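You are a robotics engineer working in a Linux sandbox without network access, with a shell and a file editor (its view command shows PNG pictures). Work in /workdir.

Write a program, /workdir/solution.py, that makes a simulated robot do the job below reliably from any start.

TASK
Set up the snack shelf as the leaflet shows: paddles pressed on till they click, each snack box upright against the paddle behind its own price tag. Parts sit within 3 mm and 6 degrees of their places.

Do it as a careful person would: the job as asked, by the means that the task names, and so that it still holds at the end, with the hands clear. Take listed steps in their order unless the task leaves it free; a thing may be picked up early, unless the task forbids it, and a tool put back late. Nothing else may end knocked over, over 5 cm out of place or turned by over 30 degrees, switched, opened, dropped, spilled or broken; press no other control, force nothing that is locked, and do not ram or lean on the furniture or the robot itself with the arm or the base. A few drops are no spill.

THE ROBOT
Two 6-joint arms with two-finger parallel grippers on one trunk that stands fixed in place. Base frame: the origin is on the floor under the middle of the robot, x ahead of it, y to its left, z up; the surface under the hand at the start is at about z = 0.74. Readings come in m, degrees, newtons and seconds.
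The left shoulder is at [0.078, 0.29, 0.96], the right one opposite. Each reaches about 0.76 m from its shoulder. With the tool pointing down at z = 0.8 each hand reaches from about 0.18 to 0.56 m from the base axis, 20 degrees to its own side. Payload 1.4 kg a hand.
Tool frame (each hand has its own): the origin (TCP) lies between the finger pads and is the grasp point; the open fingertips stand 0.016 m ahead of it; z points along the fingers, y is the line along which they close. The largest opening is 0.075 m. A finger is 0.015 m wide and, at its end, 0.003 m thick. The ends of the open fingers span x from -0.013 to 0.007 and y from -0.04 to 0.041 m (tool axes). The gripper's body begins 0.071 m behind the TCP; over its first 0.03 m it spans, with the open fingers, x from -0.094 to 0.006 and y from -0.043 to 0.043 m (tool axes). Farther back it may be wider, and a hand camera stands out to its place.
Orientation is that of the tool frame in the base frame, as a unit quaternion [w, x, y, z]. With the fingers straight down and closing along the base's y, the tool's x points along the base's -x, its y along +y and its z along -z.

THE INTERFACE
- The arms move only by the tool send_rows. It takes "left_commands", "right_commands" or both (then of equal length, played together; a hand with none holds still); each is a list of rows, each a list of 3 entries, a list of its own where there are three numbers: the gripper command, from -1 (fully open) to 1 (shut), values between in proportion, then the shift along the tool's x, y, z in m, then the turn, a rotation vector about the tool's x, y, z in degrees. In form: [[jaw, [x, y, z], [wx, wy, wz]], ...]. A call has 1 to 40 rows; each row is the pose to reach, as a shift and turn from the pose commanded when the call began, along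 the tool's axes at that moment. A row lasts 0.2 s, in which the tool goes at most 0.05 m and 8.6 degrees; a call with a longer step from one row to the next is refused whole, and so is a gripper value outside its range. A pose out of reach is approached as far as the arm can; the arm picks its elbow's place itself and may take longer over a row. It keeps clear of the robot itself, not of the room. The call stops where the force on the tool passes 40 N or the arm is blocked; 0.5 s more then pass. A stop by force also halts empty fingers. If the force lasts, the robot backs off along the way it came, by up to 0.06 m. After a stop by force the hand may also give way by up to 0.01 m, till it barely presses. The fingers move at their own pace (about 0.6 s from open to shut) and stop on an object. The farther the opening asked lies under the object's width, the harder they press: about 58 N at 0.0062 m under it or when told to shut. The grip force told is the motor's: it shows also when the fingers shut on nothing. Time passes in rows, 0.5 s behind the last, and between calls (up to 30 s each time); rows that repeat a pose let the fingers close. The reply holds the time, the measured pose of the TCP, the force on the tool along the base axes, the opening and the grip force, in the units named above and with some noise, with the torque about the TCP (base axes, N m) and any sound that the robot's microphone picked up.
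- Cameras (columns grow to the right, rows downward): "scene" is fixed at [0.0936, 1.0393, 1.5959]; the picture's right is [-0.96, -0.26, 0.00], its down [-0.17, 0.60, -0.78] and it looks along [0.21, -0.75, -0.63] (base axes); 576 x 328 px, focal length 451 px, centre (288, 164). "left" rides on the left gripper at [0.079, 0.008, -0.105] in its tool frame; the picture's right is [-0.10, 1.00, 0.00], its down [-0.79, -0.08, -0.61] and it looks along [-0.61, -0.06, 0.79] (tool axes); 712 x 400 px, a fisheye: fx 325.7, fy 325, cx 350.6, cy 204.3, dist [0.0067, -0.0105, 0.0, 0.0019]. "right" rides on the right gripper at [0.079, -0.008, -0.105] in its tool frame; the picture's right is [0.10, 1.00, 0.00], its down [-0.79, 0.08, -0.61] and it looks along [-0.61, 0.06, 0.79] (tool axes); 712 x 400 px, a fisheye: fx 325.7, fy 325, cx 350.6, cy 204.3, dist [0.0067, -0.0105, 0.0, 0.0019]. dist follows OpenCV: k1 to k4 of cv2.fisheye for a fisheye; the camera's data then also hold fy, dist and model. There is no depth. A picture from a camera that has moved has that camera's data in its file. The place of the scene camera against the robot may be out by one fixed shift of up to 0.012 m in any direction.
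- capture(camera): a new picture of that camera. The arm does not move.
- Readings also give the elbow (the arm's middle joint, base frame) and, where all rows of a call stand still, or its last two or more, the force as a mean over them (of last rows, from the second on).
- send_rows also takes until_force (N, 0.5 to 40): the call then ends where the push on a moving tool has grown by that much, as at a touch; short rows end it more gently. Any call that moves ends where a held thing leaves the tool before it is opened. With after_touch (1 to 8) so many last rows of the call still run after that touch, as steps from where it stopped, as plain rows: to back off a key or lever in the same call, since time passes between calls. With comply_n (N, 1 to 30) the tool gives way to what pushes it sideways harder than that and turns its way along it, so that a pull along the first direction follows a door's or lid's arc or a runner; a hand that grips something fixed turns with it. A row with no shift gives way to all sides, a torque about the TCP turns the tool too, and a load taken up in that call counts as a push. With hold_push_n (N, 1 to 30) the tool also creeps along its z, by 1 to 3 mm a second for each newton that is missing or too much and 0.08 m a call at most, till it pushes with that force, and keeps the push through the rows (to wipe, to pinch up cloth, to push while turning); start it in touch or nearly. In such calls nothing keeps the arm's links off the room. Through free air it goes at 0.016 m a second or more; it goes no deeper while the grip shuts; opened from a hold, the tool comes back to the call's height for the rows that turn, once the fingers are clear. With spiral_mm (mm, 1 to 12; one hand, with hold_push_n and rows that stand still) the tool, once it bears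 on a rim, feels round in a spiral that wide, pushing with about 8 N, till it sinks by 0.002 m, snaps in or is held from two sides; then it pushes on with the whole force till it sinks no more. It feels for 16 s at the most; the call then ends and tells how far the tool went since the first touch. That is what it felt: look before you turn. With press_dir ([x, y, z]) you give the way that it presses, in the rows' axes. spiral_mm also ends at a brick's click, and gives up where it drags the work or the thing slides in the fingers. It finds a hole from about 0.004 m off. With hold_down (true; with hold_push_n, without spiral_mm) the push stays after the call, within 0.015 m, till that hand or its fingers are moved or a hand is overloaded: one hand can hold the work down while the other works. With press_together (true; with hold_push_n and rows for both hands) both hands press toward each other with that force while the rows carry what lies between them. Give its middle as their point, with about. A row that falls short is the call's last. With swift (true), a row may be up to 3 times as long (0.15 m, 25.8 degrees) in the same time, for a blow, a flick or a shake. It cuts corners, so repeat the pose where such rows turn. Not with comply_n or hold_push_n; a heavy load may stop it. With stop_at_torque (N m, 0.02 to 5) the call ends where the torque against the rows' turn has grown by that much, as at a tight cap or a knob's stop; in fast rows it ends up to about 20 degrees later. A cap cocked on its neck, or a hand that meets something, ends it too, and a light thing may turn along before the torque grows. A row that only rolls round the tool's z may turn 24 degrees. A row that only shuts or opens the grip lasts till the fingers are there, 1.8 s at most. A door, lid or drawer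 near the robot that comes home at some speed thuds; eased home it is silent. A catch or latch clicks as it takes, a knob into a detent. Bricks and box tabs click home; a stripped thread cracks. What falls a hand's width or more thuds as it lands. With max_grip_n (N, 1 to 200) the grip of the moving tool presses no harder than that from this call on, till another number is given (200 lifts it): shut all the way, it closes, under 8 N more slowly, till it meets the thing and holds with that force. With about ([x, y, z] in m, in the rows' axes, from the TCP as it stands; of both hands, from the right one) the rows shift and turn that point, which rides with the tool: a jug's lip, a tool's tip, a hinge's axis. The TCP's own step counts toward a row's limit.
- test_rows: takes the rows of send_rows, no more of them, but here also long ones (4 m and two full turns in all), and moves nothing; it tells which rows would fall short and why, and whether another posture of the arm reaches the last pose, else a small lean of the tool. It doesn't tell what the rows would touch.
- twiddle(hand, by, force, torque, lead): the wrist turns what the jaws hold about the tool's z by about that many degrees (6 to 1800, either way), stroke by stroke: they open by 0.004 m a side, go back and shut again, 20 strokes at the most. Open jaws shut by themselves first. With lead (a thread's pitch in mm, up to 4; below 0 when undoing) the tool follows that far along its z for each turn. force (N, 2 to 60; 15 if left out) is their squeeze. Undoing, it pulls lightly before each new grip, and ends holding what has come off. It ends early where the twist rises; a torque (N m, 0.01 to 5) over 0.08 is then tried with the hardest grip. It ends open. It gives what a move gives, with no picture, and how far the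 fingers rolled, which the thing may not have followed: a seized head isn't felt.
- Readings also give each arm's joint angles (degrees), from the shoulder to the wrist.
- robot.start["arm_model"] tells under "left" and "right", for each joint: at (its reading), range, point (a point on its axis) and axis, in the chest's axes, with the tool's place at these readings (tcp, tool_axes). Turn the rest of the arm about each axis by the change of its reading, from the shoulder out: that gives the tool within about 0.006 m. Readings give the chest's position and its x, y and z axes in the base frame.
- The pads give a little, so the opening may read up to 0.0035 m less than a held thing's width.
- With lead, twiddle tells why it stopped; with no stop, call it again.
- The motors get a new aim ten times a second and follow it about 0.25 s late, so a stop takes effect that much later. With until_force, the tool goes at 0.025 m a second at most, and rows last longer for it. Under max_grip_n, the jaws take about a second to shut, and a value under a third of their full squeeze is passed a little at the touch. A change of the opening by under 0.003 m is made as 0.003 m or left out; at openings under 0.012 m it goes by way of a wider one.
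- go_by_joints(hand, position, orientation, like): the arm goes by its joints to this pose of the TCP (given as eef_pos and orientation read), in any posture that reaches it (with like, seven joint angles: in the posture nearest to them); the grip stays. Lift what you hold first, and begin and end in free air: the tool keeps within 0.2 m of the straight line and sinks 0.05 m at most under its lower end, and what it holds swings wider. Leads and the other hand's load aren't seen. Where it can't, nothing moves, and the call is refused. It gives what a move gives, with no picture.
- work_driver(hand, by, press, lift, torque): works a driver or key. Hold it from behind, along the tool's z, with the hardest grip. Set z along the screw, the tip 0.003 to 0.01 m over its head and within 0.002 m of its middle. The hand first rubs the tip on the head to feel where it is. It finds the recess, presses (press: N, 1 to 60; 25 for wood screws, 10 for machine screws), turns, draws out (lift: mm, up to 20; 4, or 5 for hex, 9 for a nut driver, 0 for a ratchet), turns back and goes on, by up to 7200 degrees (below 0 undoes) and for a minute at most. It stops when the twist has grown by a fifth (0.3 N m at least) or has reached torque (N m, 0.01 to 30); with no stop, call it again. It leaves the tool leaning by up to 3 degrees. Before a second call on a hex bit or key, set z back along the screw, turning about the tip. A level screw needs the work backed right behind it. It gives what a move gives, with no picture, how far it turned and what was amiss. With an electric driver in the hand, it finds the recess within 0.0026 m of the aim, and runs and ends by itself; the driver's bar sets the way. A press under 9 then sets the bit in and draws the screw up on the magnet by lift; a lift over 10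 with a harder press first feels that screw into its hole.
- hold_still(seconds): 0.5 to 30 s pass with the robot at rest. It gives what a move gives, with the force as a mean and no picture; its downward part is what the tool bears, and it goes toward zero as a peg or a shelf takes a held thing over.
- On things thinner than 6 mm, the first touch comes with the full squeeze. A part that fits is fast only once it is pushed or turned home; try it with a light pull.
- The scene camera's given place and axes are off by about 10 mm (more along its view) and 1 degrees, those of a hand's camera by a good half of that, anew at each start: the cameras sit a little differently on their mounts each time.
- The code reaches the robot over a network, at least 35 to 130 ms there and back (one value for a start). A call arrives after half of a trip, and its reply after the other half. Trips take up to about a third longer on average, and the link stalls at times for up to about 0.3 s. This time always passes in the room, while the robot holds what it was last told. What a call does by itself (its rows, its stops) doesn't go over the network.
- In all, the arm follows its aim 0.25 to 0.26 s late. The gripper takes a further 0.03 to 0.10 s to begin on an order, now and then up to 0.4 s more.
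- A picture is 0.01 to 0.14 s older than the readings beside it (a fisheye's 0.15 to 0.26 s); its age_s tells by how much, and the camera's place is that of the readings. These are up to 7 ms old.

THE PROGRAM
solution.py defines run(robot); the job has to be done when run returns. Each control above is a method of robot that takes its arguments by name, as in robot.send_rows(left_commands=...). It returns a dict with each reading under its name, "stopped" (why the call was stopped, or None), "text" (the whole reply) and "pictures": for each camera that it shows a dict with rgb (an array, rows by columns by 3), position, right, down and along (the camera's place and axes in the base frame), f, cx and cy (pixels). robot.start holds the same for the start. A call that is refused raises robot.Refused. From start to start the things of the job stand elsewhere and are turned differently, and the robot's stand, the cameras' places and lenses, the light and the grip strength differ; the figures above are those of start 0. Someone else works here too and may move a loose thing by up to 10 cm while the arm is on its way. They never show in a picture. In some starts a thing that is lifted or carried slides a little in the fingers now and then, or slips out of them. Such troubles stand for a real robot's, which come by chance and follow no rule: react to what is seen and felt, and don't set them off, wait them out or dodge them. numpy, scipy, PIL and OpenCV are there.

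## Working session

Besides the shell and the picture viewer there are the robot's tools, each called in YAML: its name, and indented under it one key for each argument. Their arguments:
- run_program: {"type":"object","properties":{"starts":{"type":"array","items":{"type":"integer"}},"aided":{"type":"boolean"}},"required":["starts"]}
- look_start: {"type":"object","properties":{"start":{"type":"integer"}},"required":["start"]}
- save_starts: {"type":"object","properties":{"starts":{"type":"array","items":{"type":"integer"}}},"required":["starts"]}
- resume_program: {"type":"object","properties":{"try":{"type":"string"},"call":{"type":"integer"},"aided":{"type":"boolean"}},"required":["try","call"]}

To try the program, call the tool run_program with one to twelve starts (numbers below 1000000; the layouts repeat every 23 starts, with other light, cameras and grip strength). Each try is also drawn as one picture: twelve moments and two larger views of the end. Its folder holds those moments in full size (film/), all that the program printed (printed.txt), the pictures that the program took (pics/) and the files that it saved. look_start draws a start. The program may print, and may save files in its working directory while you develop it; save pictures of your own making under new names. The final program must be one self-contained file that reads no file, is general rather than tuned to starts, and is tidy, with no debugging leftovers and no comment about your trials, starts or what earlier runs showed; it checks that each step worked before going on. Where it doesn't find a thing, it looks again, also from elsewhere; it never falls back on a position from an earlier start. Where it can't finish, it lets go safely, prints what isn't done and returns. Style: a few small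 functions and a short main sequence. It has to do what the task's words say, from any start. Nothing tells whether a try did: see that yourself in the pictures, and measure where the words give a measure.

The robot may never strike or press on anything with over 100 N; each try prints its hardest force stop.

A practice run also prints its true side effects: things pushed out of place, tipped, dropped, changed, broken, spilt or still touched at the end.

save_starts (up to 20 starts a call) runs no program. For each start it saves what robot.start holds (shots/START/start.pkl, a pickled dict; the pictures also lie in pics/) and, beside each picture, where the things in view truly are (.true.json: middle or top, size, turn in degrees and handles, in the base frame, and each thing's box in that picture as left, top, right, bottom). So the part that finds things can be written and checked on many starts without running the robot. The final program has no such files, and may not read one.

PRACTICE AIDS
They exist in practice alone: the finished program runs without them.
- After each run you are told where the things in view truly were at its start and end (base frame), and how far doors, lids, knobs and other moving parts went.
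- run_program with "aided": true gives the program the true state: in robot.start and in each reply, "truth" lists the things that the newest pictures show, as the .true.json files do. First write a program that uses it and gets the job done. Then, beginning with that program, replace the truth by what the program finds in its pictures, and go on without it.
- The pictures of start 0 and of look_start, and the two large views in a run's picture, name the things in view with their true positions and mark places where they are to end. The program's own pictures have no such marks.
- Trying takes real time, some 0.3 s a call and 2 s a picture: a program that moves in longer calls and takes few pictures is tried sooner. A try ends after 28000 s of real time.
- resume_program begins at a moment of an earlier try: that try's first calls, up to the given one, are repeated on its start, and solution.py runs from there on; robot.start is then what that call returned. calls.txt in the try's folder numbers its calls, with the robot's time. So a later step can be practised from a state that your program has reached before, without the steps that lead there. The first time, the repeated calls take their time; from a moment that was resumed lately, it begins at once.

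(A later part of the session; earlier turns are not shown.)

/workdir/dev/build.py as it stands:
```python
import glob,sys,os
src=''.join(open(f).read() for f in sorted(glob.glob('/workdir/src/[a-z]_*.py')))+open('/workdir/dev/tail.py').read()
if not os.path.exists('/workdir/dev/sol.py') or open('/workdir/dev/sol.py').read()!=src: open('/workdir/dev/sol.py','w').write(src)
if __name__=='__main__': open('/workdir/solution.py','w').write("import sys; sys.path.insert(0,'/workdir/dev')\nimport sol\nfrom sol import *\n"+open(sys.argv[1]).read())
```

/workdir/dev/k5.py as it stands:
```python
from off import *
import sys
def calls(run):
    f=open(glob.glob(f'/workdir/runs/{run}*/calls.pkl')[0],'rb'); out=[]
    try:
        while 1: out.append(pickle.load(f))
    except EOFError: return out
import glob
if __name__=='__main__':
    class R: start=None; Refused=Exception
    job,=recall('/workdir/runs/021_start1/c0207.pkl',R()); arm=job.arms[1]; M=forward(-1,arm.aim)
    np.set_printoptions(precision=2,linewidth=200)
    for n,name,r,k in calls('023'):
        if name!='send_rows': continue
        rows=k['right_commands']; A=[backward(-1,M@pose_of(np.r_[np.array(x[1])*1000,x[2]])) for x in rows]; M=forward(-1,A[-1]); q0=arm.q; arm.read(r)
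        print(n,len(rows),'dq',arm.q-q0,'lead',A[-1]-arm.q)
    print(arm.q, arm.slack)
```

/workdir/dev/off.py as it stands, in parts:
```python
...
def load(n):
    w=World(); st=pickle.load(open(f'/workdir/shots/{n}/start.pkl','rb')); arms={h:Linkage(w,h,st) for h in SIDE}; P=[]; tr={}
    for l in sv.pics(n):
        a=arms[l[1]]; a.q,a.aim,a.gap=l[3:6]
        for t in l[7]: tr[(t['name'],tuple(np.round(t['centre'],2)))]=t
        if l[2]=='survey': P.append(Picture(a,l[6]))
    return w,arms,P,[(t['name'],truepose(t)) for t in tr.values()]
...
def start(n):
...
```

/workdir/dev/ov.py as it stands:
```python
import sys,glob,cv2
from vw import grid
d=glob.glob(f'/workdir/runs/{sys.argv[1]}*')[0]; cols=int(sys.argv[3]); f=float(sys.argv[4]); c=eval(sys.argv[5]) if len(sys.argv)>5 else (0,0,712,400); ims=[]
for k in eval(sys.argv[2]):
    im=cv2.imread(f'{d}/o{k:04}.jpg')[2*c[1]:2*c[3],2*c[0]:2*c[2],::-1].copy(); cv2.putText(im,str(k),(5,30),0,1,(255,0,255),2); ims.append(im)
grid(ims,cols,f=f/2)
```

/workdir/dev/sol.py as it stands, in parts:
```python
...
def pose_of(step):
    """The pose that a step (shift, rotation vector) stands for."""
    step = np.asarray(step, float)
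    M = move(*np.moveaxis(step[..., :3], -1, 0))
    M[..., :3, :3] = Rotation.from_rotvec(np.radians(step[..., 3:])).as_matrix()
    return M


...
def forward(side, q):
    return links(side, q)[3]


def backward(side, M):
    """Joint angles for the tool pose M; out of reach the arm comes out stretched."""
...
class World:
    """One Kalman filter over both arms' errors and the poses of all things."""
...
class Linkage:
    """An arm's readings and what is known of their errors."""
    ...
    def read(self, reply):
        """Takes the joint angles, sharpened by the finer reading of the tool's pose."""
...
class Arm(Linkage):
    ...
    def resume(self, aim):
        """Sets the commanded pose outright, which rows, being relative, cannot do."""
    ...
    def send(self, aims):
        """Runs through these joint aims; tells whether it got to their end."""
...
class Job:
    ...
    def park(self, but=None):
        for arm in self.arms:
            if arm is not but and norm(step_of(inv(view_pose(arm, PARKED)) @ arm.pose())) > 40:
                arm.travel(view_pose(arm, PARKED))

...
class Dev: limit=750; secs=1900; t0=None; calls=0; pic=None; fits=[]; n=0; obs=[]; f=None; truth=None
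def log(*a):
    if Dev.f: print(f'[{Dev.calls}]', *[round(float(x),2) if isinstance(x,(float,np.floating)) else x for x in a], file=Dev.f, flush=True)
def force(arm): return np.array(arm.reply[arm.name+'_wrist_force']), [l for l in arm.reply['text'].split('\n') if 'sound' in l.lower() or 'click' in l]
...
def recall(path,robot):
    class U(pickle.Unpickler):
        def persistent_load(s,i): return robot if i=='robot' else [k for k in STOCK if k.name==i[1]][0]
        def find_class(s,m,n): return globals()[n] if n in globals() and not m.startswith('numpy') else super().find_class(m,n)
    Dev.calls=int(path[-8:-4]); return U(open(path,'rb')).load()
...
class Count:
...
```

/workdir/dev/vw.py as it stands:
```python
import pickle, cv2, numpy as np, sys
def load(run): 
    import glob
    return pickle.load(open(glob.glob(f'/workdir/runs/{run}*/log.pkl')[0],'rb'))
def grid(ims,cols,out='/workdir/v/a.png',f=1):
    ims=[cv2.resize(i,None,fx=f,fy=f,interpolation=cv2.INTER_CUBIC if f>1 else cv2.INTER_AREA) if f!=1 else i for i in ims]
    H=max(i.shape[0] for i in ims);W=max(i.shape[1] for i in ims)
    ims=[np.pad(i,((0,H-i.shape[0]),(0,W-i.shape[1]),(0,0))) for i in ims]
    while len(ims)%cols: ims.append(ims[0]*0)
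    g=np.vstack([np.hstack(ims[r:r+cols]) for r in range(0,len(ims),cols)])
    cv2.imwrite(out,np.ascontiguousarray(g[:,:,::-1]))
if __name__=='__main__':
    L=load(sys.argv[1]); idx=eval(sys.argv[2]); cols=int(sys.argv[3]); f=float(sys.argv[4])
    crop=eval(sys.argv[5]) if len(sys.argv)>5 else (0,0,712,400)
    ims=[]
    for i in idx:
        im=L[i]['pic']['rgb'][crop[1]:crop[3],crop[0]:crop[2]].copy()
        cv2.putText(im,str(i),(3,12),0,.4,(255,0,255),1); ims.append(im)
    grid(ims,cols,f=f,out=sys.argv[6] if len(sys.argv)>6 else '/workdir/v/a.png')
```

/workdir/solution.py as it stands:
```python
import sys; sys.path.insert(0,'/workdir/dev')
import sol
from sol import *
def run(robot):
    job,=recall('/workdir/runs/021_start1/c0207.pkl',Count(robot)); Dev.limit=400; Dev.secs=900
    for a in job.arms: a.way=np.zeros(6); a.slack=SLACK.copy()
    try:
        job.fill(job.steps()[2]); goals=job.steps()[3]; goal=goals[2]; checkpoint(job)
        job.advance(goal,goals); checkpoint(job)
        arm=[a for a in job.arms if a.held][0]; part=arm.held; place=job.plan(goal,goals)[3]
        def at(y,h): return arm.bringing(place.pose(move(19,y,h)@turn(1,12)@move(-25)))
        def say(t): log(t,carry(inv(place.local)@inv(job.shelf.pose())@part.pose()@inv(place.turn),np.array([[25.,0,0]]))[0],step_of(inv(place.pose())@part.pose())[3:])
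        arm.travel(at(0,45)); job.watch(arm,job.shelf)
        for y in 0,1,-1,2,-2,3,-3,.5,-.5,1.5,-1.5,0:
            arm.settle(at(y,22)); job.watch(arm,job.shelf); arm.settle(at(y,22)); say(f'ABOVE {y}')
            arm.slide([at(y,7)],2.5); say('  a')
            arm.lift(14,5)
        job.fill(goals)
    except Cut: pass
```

```bash
cd /workdir; ./lg 024 0 999 "CHECKP|moved|fit " | cut -c1-120
```

```text
[207] PLAN divider 3.0 right False to [524.8 105. 12.2]
[213] above [-0.4 -3.8 13.4 -1.8 0.4 -0.6]
[214] above [ 3.2 -8.1 13. -2.5 -0.6 -0.7]
[215] above [ 1.3 -6.6 13.3 -2. -0.7 -0.6]
[216] sunk [ 9.9 -9.6 53.6 -3.8 -2.4 -0.8] [16. 32.1]
[217] seen [ 9.1 -9.7 53.3 -3.9 -2.2 -1.1] [14.7 58.9]
[220] above [ 1.2 -10.5 13.4 -2.4 -0.8 -0.6]
[221] above [ 2. -10.3 12.9 -2.9 -0.6 -0.8]
[222] above [ 1.4 -9.2 13.7 -2.2 -0.6 -0.5]
[223] sunk [ 9. -9.7 53.1 -4. -2. -1. ] [17.4 32. ]
[224] seen [ 8.1 -10.6 53.2 -4.1 -2. -1.3] [14.9 59.2]
[227] above [ 3.8 -7.5 13.6 -2.3 -0.4 -0.5]
[228] above [ 5.8 -8.1 13.1 -2.6 -1.2 -0.8]
[229] above [ 4.2 -5.4 13.3 -2.1 -0.8 -0.5]
[230] sunk [ 9.4 -9.6 53. -3.9 -2.2 -0.8] [17.1 31.7]
[231] seen [ 8.6 -10.3 53.4 -4. -2.2 -0.9] [14.7 59.2]
[234] above [ 1.7 -8.1 13.5 -2.4 -0.4 -0.7]
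[235] above [ 4.3 -7.4 13.4 -2.5 -0.8 -0.6]
[236] above [ 4.1 -7.5 13.7 -2.2 -0.8 -0.7]
[237] sunk [ 9.6 -11.5 53.2 -4.2 -2.2 -1.2] [19. 32.4]
[238] seen [ 8.3 -12.6 53.2 -4.4 -2.1 -1.4] [16.9 59.5]
[241] above [ 7.5 -7. 14.2 -1.9 -1.6 -0. ]
[242] above [ 5.7 -6.8 13.9 -2.3 -0.9 -0.3]
[243] above [ 4.1 -8.9 13.2 -2.5 -1.3 -0.6]
[244] sunk [ 5.9 -10.9 52.7 -4. -1.6 -1.2] [15.4 31.5]
[245] seen [ 6. -11.3 53.3 -4.2 -1.7 -1.4] [14.3 59.3]
[246] PLAN divider 10.6 right False to [525.4 104.2 12.2]
[251] above [ -7. 9.2 -14.8 2.5 1.4 0.4]
[252] above [ -5.5 5.1 -10.4 1.4 1. 0.3]
[253] above [ -1.8 5.7 -10.8 1.6 0.6 0.1]
[254] sunk [ 0.5 8.9 17.5 0.9 -0.2 0.1] [ 5.2 -8.2]
[255] sunk [ 1.2 9.3 16.6 0.7 -0.2 0.3] [5.7 5.1]
[256] sunk [-0.4 1.3 20.2 0.3 0.1 0.5] [ 3.3 24.6]
[257] seen [-1.1 0.5 21. 0.4 0.2 0.5] [ 1.8 21.5]
[260] above [-3.9 3.8 -2.4 0.8 0.5 -0. ]
[261] above [-1.9 1.5 -2.3 0.2 0.2 -0.3]
[262] above [-1.3 0.6 -2.4 0.1 0.4 0. ]
[263] sunk [-0. 4.6 26.1 0. 0.3 0.1] [ 0.6 -0.8]
[264] sunk [-0.1 4.4 17.5 -0.1 0.2 -0. ] [0.3 5.2]
[265] sunk [ 0.2 1.3 13.8 0.9 -0.7 -0. ] [ 2.8 19.1]
[266] seen [ 1. 1. 13.7 1.1 -0.9 -0.1] [ 1.4 15.2]
[269] above [-0.5 -3.4 -1.8 -0.5 0.2 -0.3]
[270] above [ 0.2 3.8 -2.1 1. 0.1 0.5]
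[271] above [-1. 0. -1.4 0. 0.1 0.1]
[272] sunk [ 1.2 4.7 29. -0.4 -0.1 0.2] [1.9 2.6]
[273] sunk [ 1.4 5.4 16.3 -0.3 -0.2 0. ] [2.1 4.2]
[274] sunk [ 0.3 1.1 18.5 0.6 -0.1 0.8] [ 3.1 21.7]
[275] seen [-0.6 0.5 18.5 0.8 -0. 0.8] [ 0.7 17.4]
[278] above [-1.6 -1.3 -1.8 0.1 0. 0.1]
[279] above [ 1.8 2.1 0.8 0.5 -0.2 0.3]
[280] above [ 0.6 2. -2.1 -0.2 0.2 0.1]
[281] sunk [ 1.1 4.8 28.4 -0.3 -0.1 -0.1] [2.3 1.8]
[282] sunk [ 1.2 1.7 16.5 -0.7 -0.4 -0.4] [2.7 5. ]
[283] sunk [-0.2 0.9 18.4 0.4 0.2 0.8] [ 3.6 21.9]
[284] seen [-0.9 0.2 18.5 0.6 0.1 0.6] [ 0.1 17.7]
[287] above [-1.6 -2.3 -2. -0.2 0.1 -0.7]
[288] above [2. 1.7 0.1 0.3 0.1 0.2]
[289] above [-0.6 -1.2 -2.2 -0.3 0. -0.4]
[290] sunk [ 1.5 2.6 33.2 -0.6 -0.3 -0.5] [1.5 7.1]
[291] sunk [ 1.5 7.4 15.9 0.1 -0.2 -0. ] [3.3 3.2]
[292] sunk [-0.5 0.5 18.4 0.8 -0.1 0.7] [ 2.1 21.5]
[293] seen [-0.8 0.3 18.5 0.9 -0. 0.7] [ 0.3 17.3]
[294] PLAN divider 18.2 right False to [525.6 105. 12.3]
[299] above [ 2.7 -9.1 14. -2.2 -1. -0.6]
[300] above [ 2.9 -9.9 13.6 -2.5 -1.2 -0.8]
[301] above [ 3.1 -9.8 13.2 -2.8 -1.1 -0.9]
[302] sunk [ 8.7 -11.6 53.1 -4.4 -2.5 -1.2] [16.9 32.4]
[303] seen [ 8.4 -12. 53.3 -4.3 -2.5 -1.4] [13.7 59.5]
[306] above [ 1.5 -7.5 14. -1.9 -0.9 -0.7]
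[307] above [ 1.3 -7.4 13.6 -2.2 -0.6 -0.6]
[308] above [ 1.1 -7.3 13.8 -2.1 -0.5 -1. ]
[309] sunk [ 7. -10.2 53. -3.9 -2. -1.3] [14.9 31.7]
[310] seen [ 6.6 -10.6 53.2 -3.9 -2. -1.4] [11.8 58.8]
[313] above [ 2.1 -9.7 13.3 -2.3 -1.1 -0.9]
[314] above [ 2. -9.6 13. -2.6 -0.6 -0.9]
[315] above [ 2.3 -9.1 12.8 -2.5 -0.7 -1. ]
[316] sunk [ 8. -10.5 52.3 -4.3 -2.1 -1.3] [15.9 31.5]
[317] seen [ 7.3 -10.8 52.5 -4.3 -2. -1.4] [12.2 58.7]
[320] above [ 5.9 -8.5 12.9 -2.4 -1.2 -0.2]
[321] above [ 6.1 -8.9 12.7 -2.6 -1.3 -0.5]
[322] above [ 3.9 -8.1 12.6 -2.7 -0.7 -0.6]
[323] sunk [ 7. -9.7 52.6 -3.9 -1.6 -0.9] [15.8 31.3]
[324] seen [ 6.3 -9.6 52.9 -3.4 -1.6 -1. ] [12.7 57.8]
[327] above [ 6.2 -8.9 12.5 -2.4 -1.3 -0.1]
[328] above [ 5.3 -7.2 12.7 -2.3 -0.9 -0.7]
[329] above [ 3.7 -10.6 11.2 -3.3 -0.6 -0.7]
[330] sunk [ 6.3 -10.7 51. -4.5 -1.4 -1.2] [16.7 30.5]
[331] seen [ 5. -11.9 51.3 -4.7 -1.4 -1.5] [14.4 58.1]
[332] PLAN divider 25.7 right False to [525.2 104.8 12.3]
[337] above [ -7.5 9.3 -15.1 2.4 1.5 0.5]
[338] above [ -3.6 9.2 -11.9 1.9 0.9 0.4]
[339] above [-2.5 5.5 -8.5 1.4 0.8 0.7]
[340] sunk [-1.5 9.2 21.5 1. 0.5 0.5] [ 5.5 -6.7]
[341] sunk [-1.2 9. 21.3 0.9 0.6 0.5] [5.3 7.7]
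[342] seen [-1.9 8.8 21.1 0.9 0.7 0.4] [ 8.8 20. ]
[345] above [-2.5 -1.3 -4.2 0.1 0.2 -0.3]
[346] above [-0.6 4.8 -5.9 0.9 0.3 0.2]
[347] above [-0.1 0.2 1.7 0.3 -0.2 0.3]
[348] sunk [-0.1 2.8 29.6 -0.1 -0.3 -0. ] [1. 2.8]
[349] sunk [ 0.6 3.1 13.7 -0.1 -0.2 -0.1] [0.5 1.2]
[350] sunk [1. 1.3 0. 0.4 0.5 0.1] [3.6 3.6]
[351] seen [-0.1 0.3 -0.2 0.3 0.6 0.2] [ 0.4 -0.6]
[355] released [ 0.2 -0. 0.1 -0. 0.1 0.1]
[355] PLAN divider 2.1 right 3 to [527.2 15.4 12.4]
[357] MISSING divider
[357] LOOK AGAIN [ 489.7 -139.6]
[379] STOCK shelf [522.2 60.6 -0.2] -89 [123. 92.]
[379] STOCK leaflet [671.5 74. 0. ] -98 [104. 84.]
[379] STOCK yellow box [443.7 509.9 -0. ] 83 [123. 90.]
[379] STOCK red box [551.6 526.8 0. ] 153 [116. 85.]
[379] STOCK green box [ 339.6 -381.6 -0.1] 25 [117. 83.]
[379] STOCK track [528.5 -28.8 12.4] -89 [128. 95.]
[379] STOCK track [527.4 60.8 12.6] -89 [127. 94.]
[379] STOCK track [525.5 151.6 13.1] -89 [122. 92.]
[379] STOCK tag block [ 372. -273.5 0. ] 107 [109. 80.]
[379] STOCK yellow tag [ 407.2 -262.9 4. ] 107 [109. 76.]
[379] STOCK red tag [ 338.3 -283.4 4. ] 106 [108. 81.]
[379] STOCK green tag [ 372.5 -273.1 4. ] 107 [102. 82.]
[379] STOCK divider [526.4 105.9 12.3] 91 [109. 86.]
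[379] STOCK divider [ 500.8 -182.6 4. ] 105 [108. 85.]
[379] STOCK rack [ 495.9 -161.2 0. ] 105 [109. 83.]
[379] STOCK paddle [590. 61.7 25.6] -88 [122. 89.]
[379] STOCK paddle [590.2 -27.6 25.6] -89 [118. 84.]
[379] STOCK paddle [587.8 152.5 26.6] -90 [114. 85.]
[379] ERR [-0.8 -0.5 0.9 -1.1 -0.4 0.1] [ 0. -0.2 0.6 0.9] [-0.5 -0.1 -0. -0.1 -0.2 -0.3] [-4.1 -1.3 1. ] [-3.9 3.2 -6.4
[379] ERR [-0. 0.4 -0.6 -2.3 -1.6 0.5] [0. 0. 0.6 0.5] [-0.3 -0. -0. -0.1 -0.2 -0.2] [-3. -2.6 3.6] [-0.1 -6.4 -1.5 -0.3
[379] PLAN divider 2.1 right 3 to [528.2 15.7 12.3]
[383] hover miss [-4.3 -2.4 -1.9 0.2 -0.6 0.4]
[385] hover miss [-1.8 -0.7 -0.3 -0.1 -0.5 0.2]
[387] grip [ 0.6 1.2 0.3 -0.2 0. -0.2] 2.1 51.2
[389] PLAN divider 1.8 right False to [527.8 15.3 12.3]
[395] above [-0.2 -0.9 2.5 -0.1 -0.2 0. ]
[396] sunk [-0.1 3.4 27.1 -0.1 -0.2 -0. ] [0.4 0.4]
[397] sunk [ 0.5 4.1 17.3 -0.2 -0.3 -0. ] [0.5 5.1]
[398] sunk [-0.3 -1.3 1.6 -0.2 0.1 0.2] [0.7 5.8]
[399] seen [-0.3 -0.8 0.9 0.1 0.3 0.3] [0.8 0.7]
[400] CUT OFF
```

```bash
cd /workdir; ./lg 024 207 216 "CHECKP" | cut -c1-120;  ./lg 024 246 253 "CHECKP|fit" | cut -c1-120; ./lg 024 294 300 "CHECKP|fit" | cut -c1-120; ./lg 024 355 357 "CHECKP" | cut -c1-120; cd dev; python3 ov.py 024 "[210,212,275,357]" 2 1
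```

```text
[207] PLAN divider 3.0 right False to [524.8 105. 12.2]
[209] moved [ 6.9 -22.2 27.5 -17.5 2.2 5.5] [ 1. -0. 1. -1. 1. 1.]
[210] fit track 0.78 n98 s0.4
[210] fit track 0.97 n92 s0.6
[210] fit shelf 0.96 n138 s2.0
[210] fit divider 1.00 n62 s0.5
[211] moved [ 0.8 -8.9 -3.3 -4.9 18.8 -1.7] [ 1. 1. 1. -1. 1. 1.]
[212] fit track 0.99 n110 s1.4
[212] fit track 0.73 n151 s0.7
[212] fit shelf 0.92 n140 s1.8
[212] fit divider 0.95 n61 s0.8
[213] moved [ 3.2 -9.3 -3.6 1.9 18.4 -1.6] [ 1. 1. 1. -1. 1. 1.]
[213] above [-0.4 -3.8 13.4 -1.8 0.4 -0.6]
[214] moved [ 1.9 -6.7 -3.4 -12.1 16.2 -1.2] [ 1. 1. 1. -1. 1. 1.]
[214] above [ 3.2 -8.1 13. -2.5 -0.6 -0.7]
[215] moved [ 0.2 -12.7 5.3 -12. 11.6 -0.4] [ 1. 1. 1. -1. 1. 1.]
[215] above [ 1.3 -6.6 13.3 -2. -0.7 -0.6]
[216] moved [ 2. -14.6 -9.8 -18. 15.1 2.3] [ 1. 1. 1. -1. -1. 1.]
[216] sunk [ 9.9 -9.6 53.6 -3.8 -2.4 -0.8] [16. 32.1]
[246] moved [ 0.4 1.7 0.3 -3. 1.1 1.7] [ 1. 0. -1. 1. -1. 1.]
[246] PLAN divider 10.6 right False to [525.4 104.2 12.2]
[247] moved [-2.3 -2.6 30.2 -4.6 -7.9 2.8] [ 1. -1. -1. 1. -1. 1.]
[249] moved [ -1.9 2.4 16.5 6.2 -13.5 -0.1] [ 1. 1. 1. -1. 1. 1.]
[251] moved [ -1.8 6.1 9.2 12. -10.5 -0.8] [ 1. 1. 1. -1. 1. 1.]
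[251] above [ -7. 9.2 -14.8 2.5 1.4 0.4]
[252] moved [-1.7 1.1 14.4 0.1 -5.1 -3.1] [ 1. 1. 1. -1. 1. 1.]
[252] above [ -5.5 5.1 -10.4 1.4 1. 0.3]
[253] moved [-0. 11.2 -5.6 11.9 -6.9 3.6] [ 1. 1. 1. -1. 1. 1.]
[253] above [ -1.8 5.7 -10.8 1.6 0.6 0.1]
[294] moved [ -3. 14.2 -17.2 17.1 -12.6 -2.8] [-1. -1. -1. 1. -1. -1.]
[294] PLAN divider 18.2 right False to [525.6 105. 12.3]
[295] moved [ 1.4 11.5 -9.4 14.8 -3.4 -2.9] [ 1. -0. 1. 1. 1. 1.]
[297] moved [ -3.1 -8.3 -2.1 -16.9 9.7 2.2] [ 1. 1. 1. -1. 1. 1.]
[299] moved [ -1.1 -8.6 -2.3 -13.2 10. -2. ] [ 1. 1. 1. -1. 1. 1.]
[299] above [ 2.7 -9.1 14. -2.2 -1. -0.6]
[300] moved [ -0.7 -9.4 1.9 -18.7 12.7 0.2] [ 1. 1. 1. -1. 1. 1.]
[300] above [ 2.9 -9.9 13.6 -2.5 -1.2 -0.8]
[355] fit shelf 0.92 n143 s1.0
[355] fit track 0.81 n148 s0.8
[355] fit divider 1.00 n58 s0.6
[355] released [ 0.2 -0. 0.1 -0. 0.1 0.1]
[355] PLAN divider 2.1 right 3 to [527.2 15.4 12.4]
[356] moved [-8.9 0.9 -3. 2. 2.9 2.6] [-1. -1. 1. -1. -1. -1.]
[357] fit shelf 0.95 n439 s1.5
[357] fit track 0.96 n192 s1.0
[357] fit divider 0.41 n86 s2.2
[357] MISSING divider
[357] LOOK AGAIN [ 489.7 -139.6]
```

View /workdir/v/a.png

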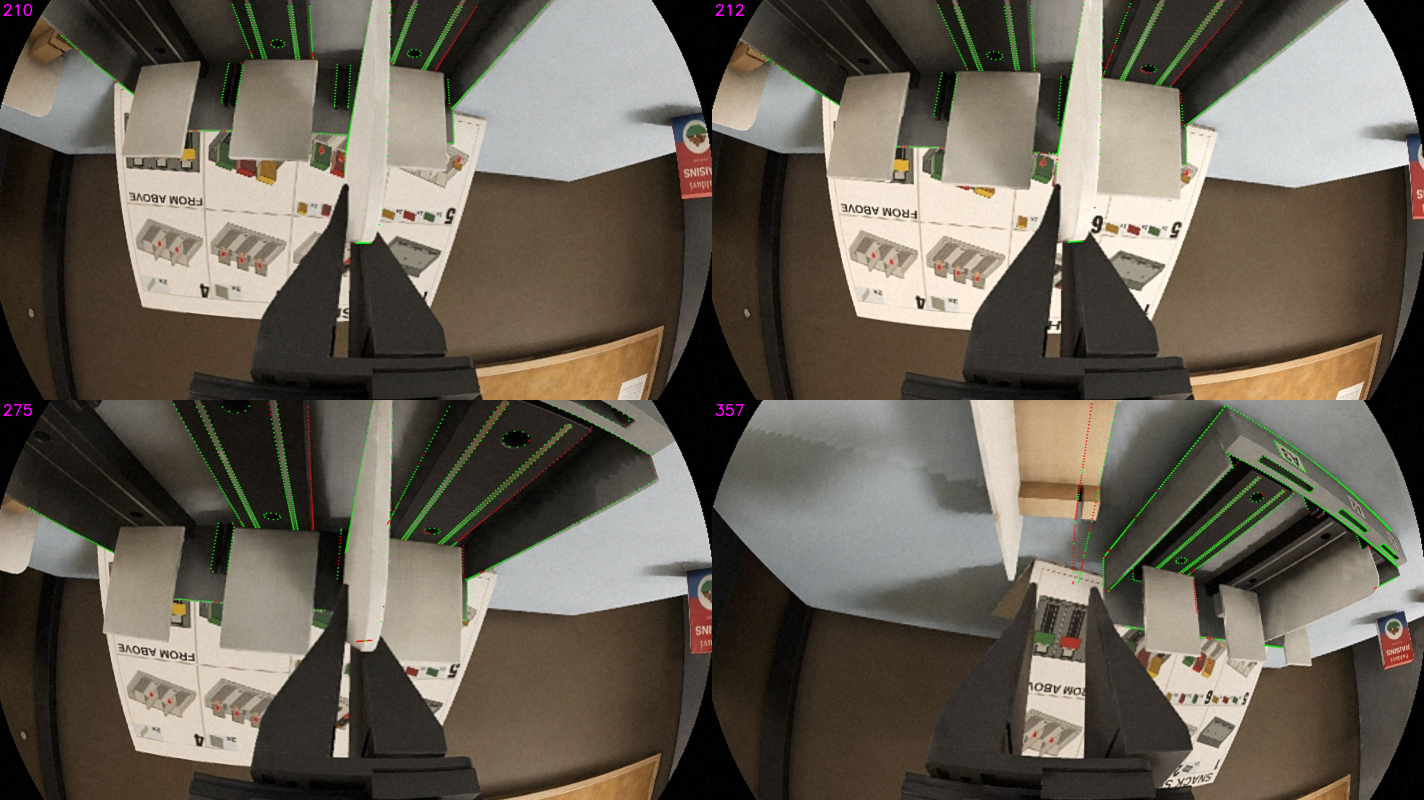

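```bash
cd /workdir; ./lg 021_start1 44 44 | grep -i divider; cd dev; cat > k6.py <<'EOF'
from k5 import *
class R: start=None; Refused=Exception
job,=recall('/workdir/runs/021_start1/c0207.pkl',R()); arm=job.arms[1]; M=forward(-1,arm.aim)
np.set_printoptions(precision=2,linewidth=200)
for n,name,r,k in calls('024'):
    if name!='send_rows' or 'right_commands' not in k: continue
    rows=k['right_commands']; A=[backward(-1,M@pose_of(np.r_[np.array(x[1])*1000,x[2]])) for x in rows]; M=forward(-1,A[-1]); q0=arm.q; arm.read(r)
    if n<212 or 245<n<250 or 257<n<264 or 293<n<298 or 331<n<336 or 351<n<398: print(n,len(rows),'q',arm.q[1:4].round(1),'dq',(arm.q-q0).round(1),'lead',A[-1]-arm.q,r['right_wrist_force'])
EOF
OMP_NUM_THREADS=1 python3 k6.py
```

```text
[44] STOCK divider [ 489.2 -139.2 4. ] 104 [109. 86.]
[44] STOCK divider [ 490.4 -139.4 4. ] 104 [104. 86.]
208 40 q [62.2 29.1 50.2] dq [ 26.4  36.  -93.5  61.4  25.8  32.3] lead [-0.07  1.1  -0.36  0.45  0.77  0.23] [-1.2, -0.9, 0.3]
209 8 q [60.  44.2 42.2] dq [ 0.  -2.1 15.1 -8.   0.1 -0. ] lead [-0.07  2.16 -1.71  0.6   0.7   0.24] [1.1, 1.2, 1.9]
211 11 q [62.9 44.5 38. ] dq [-0.8  2.9  0.3 -4.2  1.4 -1.1] lead [ 0.36  2.17  1.14 -0.56 -0.7   0.81] [-4.2, -5.0, 3.8]
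246 4 q [64.1 43.2 36.5] dq [ 0.1  0.1 -0.6  0.3  0.2  0.2] lead [ 0.13 -0.17 -0.67  2.13 -1.62  0.63] [-4.8, -5.2, -1.9]
247 3 q [63.  41.7 45.5] dq [-0.  -1.1 -1.5  9.  -2.9  0.2] lead [ 0.33 -0.91 -3.59  2.3  -0.9   0.54] [0.3, -1.1, -4.3]
249 11 q [65.3 43.4 42. ] dq [-0.2  2.3  1.7 -3.5 -0.1 -0.3] lead [ 0.3   1.94  0.1  -0.78  1.21  0.78] [1.1, 0.6, 2.8]
258 9 q [66.5 39.9 42. ] dq [-0.1 -0.4 -3.3  4.2 -0.5 -0.2] lead [-0.46 -2.13 -1.59  2.15  1.27 -0.51] [0.2, 0.8, -6.2]
260 8 q [64.5 42.9 41.3] dq [ 0.7 -2.   3.  -0.7  1.   1.4] lead [ 0.34  1.98  0.38 -1.24  0.99  0.73] [-1.5, -0.7, 3.4]
261 9 q [64.8 42.7 40.7] dq [ 0.1  0.2 -0.2 -0.6  0.4  0.2] lead [ 0.29  1.93  0.28 -0.88  0.72  0.52] [-2.4, -4.6, 1.9]
262 9 q [65.2 42.  40.9] dq [-0.   0.4 -0.7  0.2 -0.1 -0.4] lead [ 0.29  1.64  0.65 -1.    0.68  0.77] [-2.6, -3.0, 3.2]
263 7 q [65.9 43.8 38.3] dq [ 0.1  0.7  1.8 -2.6  0.   0.1] lead [ 0.21  1.38  1.23 -1.33  0.6   0.76] [0.4, 1.2, 3.4]
294 9 q [65.6 40.9 41.4] dq [-0.3  0.  -5.7  7.  -1.2 -0.3] lead [-0.32 -3.43  0.64 -0.35 -0.1  -0.51] [-0.2, 0.5, -5.1]
295 6 q [62.4 42.4 43.5] dq [ 1.6 -3.2  1.5  2.1  2.6  1.4] lead [ 0.19 -1.1   2.02 -0.13  1.07  0.85] [3.5, 2.2, 0.6]
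297 10 q [62.1 46.6 35. ] dq [-0.5 -0.3  4.2 -8.5  0.9 -0.2] lead [0.48 1.68 1.63 0.55 0.11 0.55] [2.7, 1.4, 3.0]
332 4 q [61.5 50.4 29.4] dq [-0.   0.  -0.5  0.2  0.2  0.3] lead [-0.44 -0.14 -0.62  2.23 -1.66  0.42] [-4.3, -4.6, -1.8]
333 3 q [60.3 48.3 39.8] dq [ 0.5 -1.1 -2.1 10.4 -3.9  0.3] lead [ 0.26 -1.5  -2.71  1.6  -0.62  0.54] [-0.2, -1.6, -4.7]
335 11 q [63.  50.  36.3] dq [-0.4  2.6  1.7 -3.5  0.  -0.5] lead [ 0.29  1.48  0.17 -1.22  1.22  0.95] [-2.9, -4.6, 1.9]
352 2 q [66.8 48.7 30.5] dq [ 0.2 -0.  -0.2  0.1 -0.1  0.1] lead [ 0.04 -0.05  0.08 -0.01 -0.1   0.09] [-2.5, -3.3, -0.5]
353 3 q [66.8 48.8 30.5] dq [-0.  -0.   0.1 -0.   0.1  0. ] lead [ 0.05 -0.02  0.01  0.02 -0.18  0.07] [0.7, 0.3, -0.2]
354 8 q [64.9 42.7 39.2] dq [-0.1 -1.9 -6.1  8.7 -0.1 -0.1] lead [ 0.05 -2.39 -0.56  0.49  0.12  0.07] [0.0, 0.0, -4.3]
356 23 q [29.  99.2 23.7] dq [-26.9 -35.9  56.5 -15.5 -28.1 -29.3] lead [ 0.16 -1.61  0.86 -1.25 -1.09 -0.82] [8.5, 3.5, -1.2]
358 13 q [ -3.5 108.4  76.7] dq [-54.5 -32.5   9.3  52.9  -4.1 -40.3] lead [-0.57 -0.61  1.14  0.35 -0.89 -1.24] [3.9, -1.8, 1.9]
366 8 q [ -6.8 118.6  65.5] dq [ 42.4  -3.3  10.2 -11.1   1.8  45. ] lead [-0.07 -1.27  1.14 -0.75  0.81  1.24] [6.0, 0.2, 2.6]
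368 9 q [18.3 92.8 71.5] dq [ 29.8  25.1 -25.8   6.   -1.4  22. ] lead [-0.06  1.14 -1.25  0.75 -0.7   0.9 ] [-5.4, -4.8, -3.4]
370 6 q [42.5 52.5 79. ] dq [ -5.6  24.2 -40.3   7.5   6.9   5.1] lead [-0.    0.82 -0.07  0.15  0.97  0.97] [-10.5, -7.0, -3.8]
372 11 q [46.7 42.4 70.7] dq [  0.6   4.2 -10.1  -8.3   5.7 -10.6] lead [ 0.37  1.04 -0.07 -0.99  0.77 -0.66] [-5.2, -4.8, -1.2]
374 22 q [15.8 94.  63. ] dq [-21.7 -30.9  51.6  -7.7 -25.  -81.1] lead [-0.49 -1.33  0.8  -0.8  -1.12 -1.19] [7.1, 2.5, 2.3]
376 14 q [13.3 97.4 62. ] dq [-10.4  -2.5   3.4  -1.   17.6  82. ] lead [-0.18 -1.51  1.09 -0.86  0.92  1.35] [7.3, 1.5, 1.8]
378 7 q [18.7 86.4 45.5] dq [ -0.1   5.4 -11.  -16.5  -6.  -29.2] lead [-0.39  0.56 -0.02 -1.5  -1.19 -1.27] [-6.9, 0.6, -2.8]
380 7 q [ 28.5 100.8  23.4] dq [ 14.4   9.8  14.4 -22.1   1.5   1.6] lead [ 0.09  0.72  0.98 -1.71  0.65  0.75] [1.0, 0.5, 3.2]
382 8 q [ 31.1 103.2  17. ] dq [-0.4  2.6  2.4 -6.4 -0.1  0.1] lead [ 0.3   1.07  1.31 -1.55  0.7   0.66] [0.6, -0.4, 3.7]
384 9 q [ 31.2 103.7  16.6] dq [ 0.2  0.1  0.5 -0.4 -0.2 -0.1] lead [ 0.33  1.14  1.03 -1.05  0.85  0.69] [0.5, -1.0, 3.7]
386 5 q [ 34.8 105.4  11.6] dq [ 0.   3.6  1.8 -5.   0.2  0.1] lead [ 0.39  1.04  1.26 -1.39  0.65  0.61] [0.2, -2.0, 3.4]
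387 3 q [ 34.8 105.5  11.4] dq [ 0.1 -0.   0.1 -0.2  0.2  0.1] lead [ 0.29  1.04  1.17 -1.17  0.48  0.51] [1.6, -0.3, 3.4]
388 9 q [ 32.  103.8  16.5] dq [-0.  -2.8 -1.7  5.1  0.2 -0.1] lead [ 0.3  -1.99 -0.75  0.41  0.67  0.85] [0.3, -0.2, -4.6]
390 40 q [57.8 37.3 59.7] dq [ 22.3  25.8 -66.5  43.2  16.1  31.7] lead [-0.05 -2.76  1.59 -3.23  0.73  0.48] [-1.9, -1.1, -3.1]
391 7 q [56.8 45.4 54.7] dq [ 0.  -1.   8.1 -5.   0.1 -0.1] lead [-0.07 -0.25  1.94 -1.27  0.64  0.58] [4.0, 2.6, 2.1]
393 8 q [57.9 49.8 49.7] dq [-1.   1.1  4.4 -5.  -0.7 -0.4] lead [ 0.35  1.4   0.9  -1.33  1.    0.68] [0.2, -0.7, 2.5]
395 9 q [57.9 49.3 49.7] dq [ 0.2  0.1 -0.5 -0.   0.   0. ] lead [ 0.33  1.48  1.15 -1.28  1.    0.75] [1.3, -0.9, 3.0]
396 9 q [58.4 52.4 46.2] dq [ 0.   0.5  3.1 -3.5  0.1  0.1] lead [ 0.35  1.63  0.55 -0.75  1.01  0.72] [1.6, 0.8, 2.0]
397 7 q [58.8 54.1 44.2] dq [ 0.1  0.3  1.7 -2.   0.   0.1] lead [ 0.27  1.98  0.9  -1.43  0.98  0.61] [-0.1, -0.7, 6.7]
```

```bash
cd /workdir/dev; cat > k7.py <<'EOF'
from k5 import *
class R: start=None; Refused=Exception
job,=recall('/workdir/runs/021_start1/c0207.pkl',R()); arm=job.arms[1]; M=forward(-1,arm.aim)
np.set_printoptions(precision=2,linewidth=200)
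def jac(side,q):
    M=forward(side,q); D=forward(side,q+np.eye(6)*.01); J=np.zeros((6,6))
    for i in range(6):
        J[:3,i]=(D[i,:3,3]-M[:3,3])/1000/np.radians(.01); J[3:,i]=Rotation.from_matrix(D[i,:3,:3]@M[:3,:3].T).as_rotvec()/np.radians(.01)
    return J
t=0
for n,name,r,k in calls('024'):
    if name!='send_rows' or 'right_commands' not in k: t=r['time_s']; continue
    rows=k['right_commands']; A=[backward(-1,M@pose_of(np.r_[np.array(x[1])*1000,x[2]])) for x in rows]; M=forward(-1,A[-1]); q0=arm.q; arm.read(r)
    if n in (208,209,246,247,294,295,390,391,370,368,382,384,386,396):
        print(n,len(rows),'dt',round(r['time_s']-t,1),'q',arm.q,'lead',A[-1]-arm.q,'from force',jac(-1,arm.q).T@np.r_[r['right_wrist_force'],r['right_torque']]/STIFFNESS)
        if n in (208,209,247,294,295,391): print('    ',*[a[1:4].round(1) for a in A[-8:]])
    t=r['time_s']
EOF
OMP_NUM_THREADS=1 python3 k7.py
```

```text
208 40 dt 374.8 q [ 48.38  62.16  29.07  50.19 122.53  37.2 ] lead [-0.07  1.1  -0.36  0.45  0.77  0.23] from force [ 0.07 -0.14  0.04  1.18 -0.26  0.18]
     [67.5 23.  66.4] [70.6 23.  63.3] [67.1 23.  63.3] [65.1 23.  59.1] [63.1 23.  54.9] [61.2 23.  50.6] [63.3 23.9 50.6] [63.3 28.7 50.6]
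209 8 dt 2.2 q [ 48.38  60.02  44.19  42.18 122.61  37.19] lead [-0.07  2.16 -1.71  0.6   0.7   0.24] from force [ 0.09 -0.83 -0.67 -2.61  0.1   0.  ]
     [63.3 33.5 50.6] [61.2 32.6 50.6] [60.6 32.6 46.7] [60.1 32.6 42.8] [62.2 33.5 42.8] [62.2 38.  42.8] [62.2 42.5 42.8] [62.2 42.5 42.8]Traceback (most recent call last):
  File "/workdir/dev/k7.py", line 12, in <module>
    if name!='send_rows' or 'right_commands' not in k: t=r['time_s']; continue
                                                         ~^^^^^^^^^^
KeyError: 'time_s'
```

```bash
cd /workdir/dev; cat > x9.py <<'EOF'
def run(robot):
    job=Job(Count(robot)); Dev.limit=140; Dev.secs=500
    np.set_printoptions(precision=2)
    try:
        for a in job.arms: a.resume(a.q)
        arm=job.arms[1]; job.park(arm)
        arm.send([np.array([-12,35,70,55,90,0.])])
        for e in 45,35:
            base=np.array([-12,50,e,55,90,0.])
            arm.send([base+[0,-15,0,0,0,0]]); arm.send([base])
            for d,n in [((0,6,0),2),((0,-6,0),2),((0,6,0),8),((0,-6,0),8),((-6,0,0),2),((6,0,0),2),((-6,0,0),8),((6,0,0),8),((-4,8,-4),2),((4,-8,4),2),((-4,8,-4),8),((4,-8,4),8)]:
                ok=arm.send(list(np.linspace(arm.aim,arm.aim+np.r_[0,d,0,0],n+1)[1:])); l1=arm.aim-arm.q; f=force(arm)[0]
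                arm.send([arm.aim]*4); log(e,d,n,ok,'q',arm.q[1:4],'lead',l1[1:4],'after hold',(arm.aim-arm.q)[1:4],f,force(arm)[0])
    except Cut: pass
EOF
python3 build.py x9.py
```

```text
(no output)
```

run_program:
  starts: [1]

```text
start 1: the program ran to its end; ended at 84 s after 56 calls; force stops 0; side effects: none; picture: runs/025_start1/film.png
truly, at the start (base frame, m): spare snack shelf middle [0.52, 0.057, 0.775], turned -89.0 degrees; lane divider middle [0.485, -0.143, 0.775], turned -76.0 degrees; lane divider middle [0.495, -0.186, 0.775], turned -76.0 degrees; pusher track middle [0.312, 0.31, 0.755], turned 159.0 degrees; yellow price tag middle [0.401, -0.265, 0.761], turned -74.0 degrees; yellow oat bites box middle [0.447, 0.505, 0.787], turned -98.0 degrees; pusher track middle [0.54, 0.285, 0.755], turned -105.0 degrees; red price tag middle [0.332, -0.285, 0.761], turned -74.0 degrees; red raisins box middle [0.554, 0.52, 0.787], turned 153.0 degrees; pusher track middle [0.597, 0.404, 0.755], turned -104.0 degrees; green price tag middle [0.366, -0.275, 0.761], turned -74.0 degrees; green apple chips box middle [0.331, -0.382, 0.787], turned -155.0 degrees; pusher paddle middle [0.67, -0.322, 0.777], turned -59.0 degrees; pusher paddle middle [0.467, -0.309, 0.777], turned -102.0 degrees; pusher paddle middle [0.533, -0.304, 0.777], turned -85.0 degrees; tag block middle [0.366, -0.275, 0.747], turned -74.0 degrees
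truly, at the end (base frame, m): spare snack shelf middle [0.52, 0.057, 0.775], turned -89.0 degrees; lane divider middle [0.485, -0.143, 0.775], turned -76.0 degrees; lane divider middle [0.495, -0.186, 0.775], turned -76.0 degrees; pusher track middle [0.312, 0.31, 0.755], turned 159.0 degrees; yellow price tag middle [0.401, -0.265, 0.761], turned -74.0 degrees; yellow oat bites box middle [0.447, 0.505, 0.787], turned -98.0 degrees; pusher track middle [0.54, 0.285, 0.755], turned -105.0 degrees; red price tag middle [0.332, -0.285, 0.761], turned -74.0 degrees; red raisins box middle [0.554, 0.52, 0.787], turned 153.0 degrees; pusher track middle [0.597, 0.404, 0.755], turned -104.0 degrees; green price tag middle [0.366, -0.275, 0.761], turned -74.0 degrees; green apple chips box middle [0.331, -0.382, 0.787], turned -155.0 degrees; pusher paddle middle [0.67, -0.322, 0.777], turned -59.0 degrees; pusher paddle middle [0.467, -0.309, 0.777], turned -102.0 degrees; pusher paddle middle [0.533, -0.304, 0.777], turned -85.0 degrees; divider rack middle [0.49, -0.164, 0.75], turned 14.0 degrees
```

```bash
cd /workdir; ./lg 025 0 999 "CHECKP|moved|fit " | cut -c1-170
```

```text
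[8] 45 (0, 6, 0) 2 True q [48.37 51.06 54.76] lead [1.66 0.09 0.2 ] after hold [ 1.63 -0.06 0.24] [-0.5 -0.8 2.3] [ 0.5 -1.4 2.8]
[10] 45 (0, -6, 0) 2 True q [49.08 45.09 55.3 ] lead [ 0.96 -0.21 -0.28] after hold [ 0.92 -0.09 -0.3 ] [-11.9 3. -3. ] [-13.2 1.9 -3.6]
[12] 45 (0, 6, 0) 8 True q [48.5 50.8 54.71] lead [1.52 0.22 0.3 ] after hold [1.5 0.2 0.29] [ 0.5 -0.4 2.9] [0.2 0.1 2.3]
[14] 45 (0, -6, 0) 8 True q [49.09 45.81 55.12] lead [ 0.94 -0.88 -0.09] after hold [ 0.91 -0.81 -0.12] [-9.7 1.4 -2.2] [-8.9 1.2 -1.9]
[16] 45 (-6, 0, 0) 2 True q [45.25 46.3 54.73] lead [-1.57 -1.31 0.27] after hold [-1.25 -1.3 0.27] [-0.5 -1.2 -2.8] [-0.2 0.2 -4. ]
[18] 45 (6, 0, 0) 2 True q [49.13 45.68 55.06] lead [ 0.92 -0.6 -0.12] after hold [ 0.87 -0.68 -0.06] [-7.6 1.5 -2.1] [-3.3 1. -0.5]
[20] 45 (-6, 0, 0) 8 True q [45.89 45.9 54.7 ] lead [-2.07 -0.9 0.27] after hold [-1.89 -0.9 0.3 ] [ 3.5 -1.4 -2.9] [ 3.9 0.2 -1.8]
[22] 45 (6, 0, 0) 8 True q [49.29 44.97 55.27] lead [ 0.8 -0.08 -0.26] after hold [ 0.71 0.03 -0.27] [-15.3 2.7 -4. ] [-12.9 3.1 -5.1]
[24] 45 (-4, 8, -4) 2 True q [48.33 51.72 52.31] lead [-2.41 1.72 -2.27] after hold [-2.33 1.28 -1.31] [12.6 -3.1 2.2] [15.1 -3.5 1.7]
[26] 45 (4, -8, 4) 2 True q [49.17 45.41 54.44] lead [ 0.88 -0.49 1.22] after hold [ 0.83 -0.41 0.56] [-11.1 1.9 -2.1] [-11.8 2.8 -4.6]
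[28] 45 (-4, 8, -4) 8 True q [48.32 51.62 52.31] lead [-2.35 1.41 -1.42] after hold [-2.32 1.38 -1.31] [15.2 -2.9 2. ] [14. -4. 1.2]
[30] 45 (4, -8, 4) 8 True q [49.08 46. 54.41] lead [ 0.89 -1.18 0.83] after hold [ 0.92 -1. 0.59] [-12.3 3.1 -5.3] [-13.3 2.3 -4.8]
[34] 35 (0, 6, 0) 2 True q [48.65 40.07 54.89] lead [1.35 1.01 0.09] after hold [1.35 0.93 0.11] [-0.5 0.7 2.3] [-0.4 -0.3 2.7]
[36] 35 (0, -6, 0) 2 True q [49.44 35.93 55.52] lead [ 0.52 -0.99 -0.6 ] after hold [ 0.56 -0.93 -0.52] [-10.4 2. -3.9] [-10.2 2. -4.3]
[38] 35 (0, 6, 0) 8 True q [48.84 39.72 54.8 ] lead [1.18 1.3 0.22] after hold [1.16 1.28 0.2 ] [-0.7 -0.5 2.3] [-0.8 -0.3 2.2]
[40] 35 (0, -6, 0) 8 True q [49.6 36.19 55.38] lead [ 0.38 -1.31 -0.39] after hold [ 0.4 -1.19 -0.38] [-9.3 1.5 -3.4] [-9.6 1.8 -3.9]
[42] 35 (-6, 0, 0) 2 True q [45.27 36. 54.92] lead [-1.29 -1.09 0.11] after hold [-1.27 -1. 0.08] [ 0.3 -0.2 -2.9] [-1.9 -0.5 -3.5]
[44] 35 (6, 0, 0) 2 True q [48.49 35.59 55.19] lead [ 1.76 -0.61 -0.18] after hold [ 1.51 -0.59 -0.19] [-2. 0.9 0.3] [-1.4 0.4 1.7]
[46] 35 (-6, 0, 0) 8 True q [45.31 35.9 54.69] lead [-2. -0.69 0.31] after hold [-1.31 -0.9 0.31] [ 9.3 -2.7 2. ] [10.7 -2.9 3.3]
[48] 35 (6, 0, 0) 8 True q [48.3 35.1 55.2] lead [ 1.69 -0.03 -0.23] after hold [ 1.7 -0.1 -0.2] [-0.9 0.1 1.7] [-1.6 0.2 2.2]
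[50] 35 (-4, 8, -4) 2 True q [47.13 43.12 51.5 ] lead [-1.14 -0.1 -1.07] after hold [-1.13 -0.12 -0.5 ] [11.2 -3. 2.8] [10.7 -2.2 3.4]
[52] 35 (4, -8, 4) 2 True q [48.23 37.22 53.32] lead [ 1.8 -2.29 2.22] after hold [ 1.77 -2.22 1.68] [-12.5 2.4 -4.7] [-13.2 2.3 -4.4]
[54] 35 (-4, 8, -4) 8 True q [47.18 42.3 51.81] lead [-1.18 0.7 -0.92] after hold [-1.18 0.7 -0.81] [12.2 -3. 5.3] [12.2 -2.7 3.5]
[56] 35 (4, -8, 4) 8 True q [48.4 36.59 53.69] lead [ 1.71 -2.11 1.68] after hold [ 1.6 -1.59 1.31] [-13.3 3.3 -5.6] [-15. 2.8 -5.9]
```

```bash
cd /workdir/dev; cat > k8.py <<'EOF'
from k5 import *
np.set_printoptions(precision=2,linewidth=200)
st=pickle.load(open('/workdir/shots/1/start.pkl','rb')); a=Linkage(World(),'right',st)
for n,name,r,k in calls('025'):
    if n<5 or n%2: continue
    a.read(r); raw=np.delete(r['right_joint angles'],2); tool=np.array(r['right_eef_pos'])*1000-[0,0,740]
    print(n,raw,r['right_joint angles'][2],(a.q-raw)[1:4],tool-forward(-1,raw)[:3,3],r['right_elbow'])
EOF
OMP_NUM_THREADS=1 python3 k8.py
```

```text
6 [-12.3  48.2  46.1  55.2  90.5  -0.4] 0.0 [-0.01 -0.01 -0.  ] [ 0.03 -0.09  0.15] [0.272, -0.346, 1.136]
8 [-12.3  48.4  51.1  54.8  90.5  -0.3] 0.0 [-0.03 -0.04 -0.04] [ 0.39 -0.    0.49] [0.2718, -0.346, 1.1349]
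10 [-12.3  49.1  45.1  55.3  90.5  -0.4] 0.0 [-0.02 -0.01  0.  ] [0.13 0.28 0.33] [0.274, -0.347, 1.1328]
12 [-12.3  48.5  50.8  54.7  90.5  -0.3] 0.0 [-0.    0.    0.01] [0.05 0.51 0.01] [0.2729, -0.3461, 1.135]
14 [-12.2  49.1  45.8  55.1  90.5  -0.3] 0.0 [-0.01  0.01  0.02] [-0.22 -0.36  0.09] [0.2742, -0.346, 1.1328]
16 [-12.2  45.3  46.3  54.7  90.6  -0.4] 0.0 [-0.05  0.    0.03] [-0.27  0.13  0.49] [0.2631, -0.3439, 1.146]
18 [-12.2  49.1  45.7  55.1  90.5  -0.3] 0.0 [ 0.03 -0.02 -0.04] [ 0.25 -0.48 -0.19] [0.2749, -0.3469, 1.1332]
20 [-12.2  45.9  45.9  54.7  90.5  -0.3] 0.0 [-0.01 -0.    0.  ] [0.04 0.26 0.16] [0.2651, -0.344, 1.1441]
22 [-12.2  49.3  45.   55.3  90.5  -0.3] 0.0 [-0.01 -0.03 -0.03] [0.33 0.22 0.3 ] [0.2751, -0.346, 1.132]
24 [-12.2  48.3  51.7  52.3  90.5  -0.3] 0.0 [0.03 0.02 0.01] [-0.06  0.29 -0.46] [0.2719, -0.346, 1.135]
26 [-12.2  49.2  45.4  54.4  90.5  -0.3] 0.0 [-0.03  0.01  0.04] [-0.23  0.41  0.17] [0.275, -0.3461, 1.133]
28 [-12.2  48.3  51.6  52.3  90.5  -0.3] 0.0 [0.02 0.02 0.01] [-0.03  0.47 -0.33] [0.2719, -0.3459, 1.136]
30 [-12.2  49.1  46.   54.4  90.5  -0.3] 0.0 [-0.02 -0.    0.01] [0.09 0.6  0.24] [0.2748, -0.346, 1.133]
32 [-12.1  49.2  33.8  55.6  90.5  -0.4] 0.0 [ 0.02 -0.   -0.02] [ 0.08 -0.26 -0.17] [0.2751, -0.3461, 1.132]
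34 [-12.2  48.7  40.1  54.9  90.4  -0.3] 0.0 [-0.05 -0.03 -0.01] [0.12 0.07 0.75] [0.2731, -0.3462, 1.1339]
36 [-12.1  49.4  35.9  55.5  90.5  -0.3] 0.0 [0.04 0.03 0.02] [-0.1   0.3  -0.66] [0.276, -0.3461, 1.1321]
38 [-12.1  48.8  39.7  54.8  90.4  -0.3] 0.0 [0.04 0.02 0.  ] [-0.05 -0.19 -0.53] [0.2739, -0.346, 1.1339]
40 [-12.1  49.6  36.2  55.4  90.5  -0.3] 0.0 [ 0.   -0.01 -0.02] [ 0.11 -0.15  0.05] [0.2758, -0.3461, 1.1309]
42 [-12.   45.3  36.   54.9  90.5  -0.3] 0.0 [-0.03 -0.    0.02] [-0.19 -0.24  0.32] [0.2631, -0.3429, 1.1458]
44 [-12.1  48.5  35.6  55.2  90.4  -0.3] 0.0 [-0.01 -0.01 -0.01] [ 0.05 -0.25  0.27] [0.2731, -0.3462, 1.1351]
46 [-12.   45.3  35.9  54.7  90.5  -0.3] 0.0 [ 0.01 -0.   -0.01] [-0.07 -0.65 -0.09] [0.2629, -0.3431, 1.146]
48 [-12.1  48.3  35.1  55.2  90.5  -0.3] 0.0 [0. 0. 0.] [ 0.13  0.72 -0.04] [0.2719, -0.3449, 1.1359]
50 [-12.1  47.1  43.1  51.5  90.5  -0.3] 0.0 [ 0.03  0.02 -0.  ] [ 0.09  0.56 -0.41] [0.2689, -0.3452, 1.14]
52 [-12.1  48.2  37.2  53.3  90.4  -0.3] 0.0 [0.03 0.02 0.02] [-0.03  0.3  -0.46] [0.2719, -0.3451, 1.136]
54 [-12.1  47.2  42.3  51.8  90.4  -0.3] 0.0 [-0.02 -0.    0.01] [-0.03  0.2   0.24] [0.2689, -0.345, 1.1391]
56 [-12.1  48.4  36.6  53.7  90.4  -0.3] 0.0 [-0.   -0.01 -0.01] [0.22 0.42 0.16] [0.273, -0.345, 1.135]
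```

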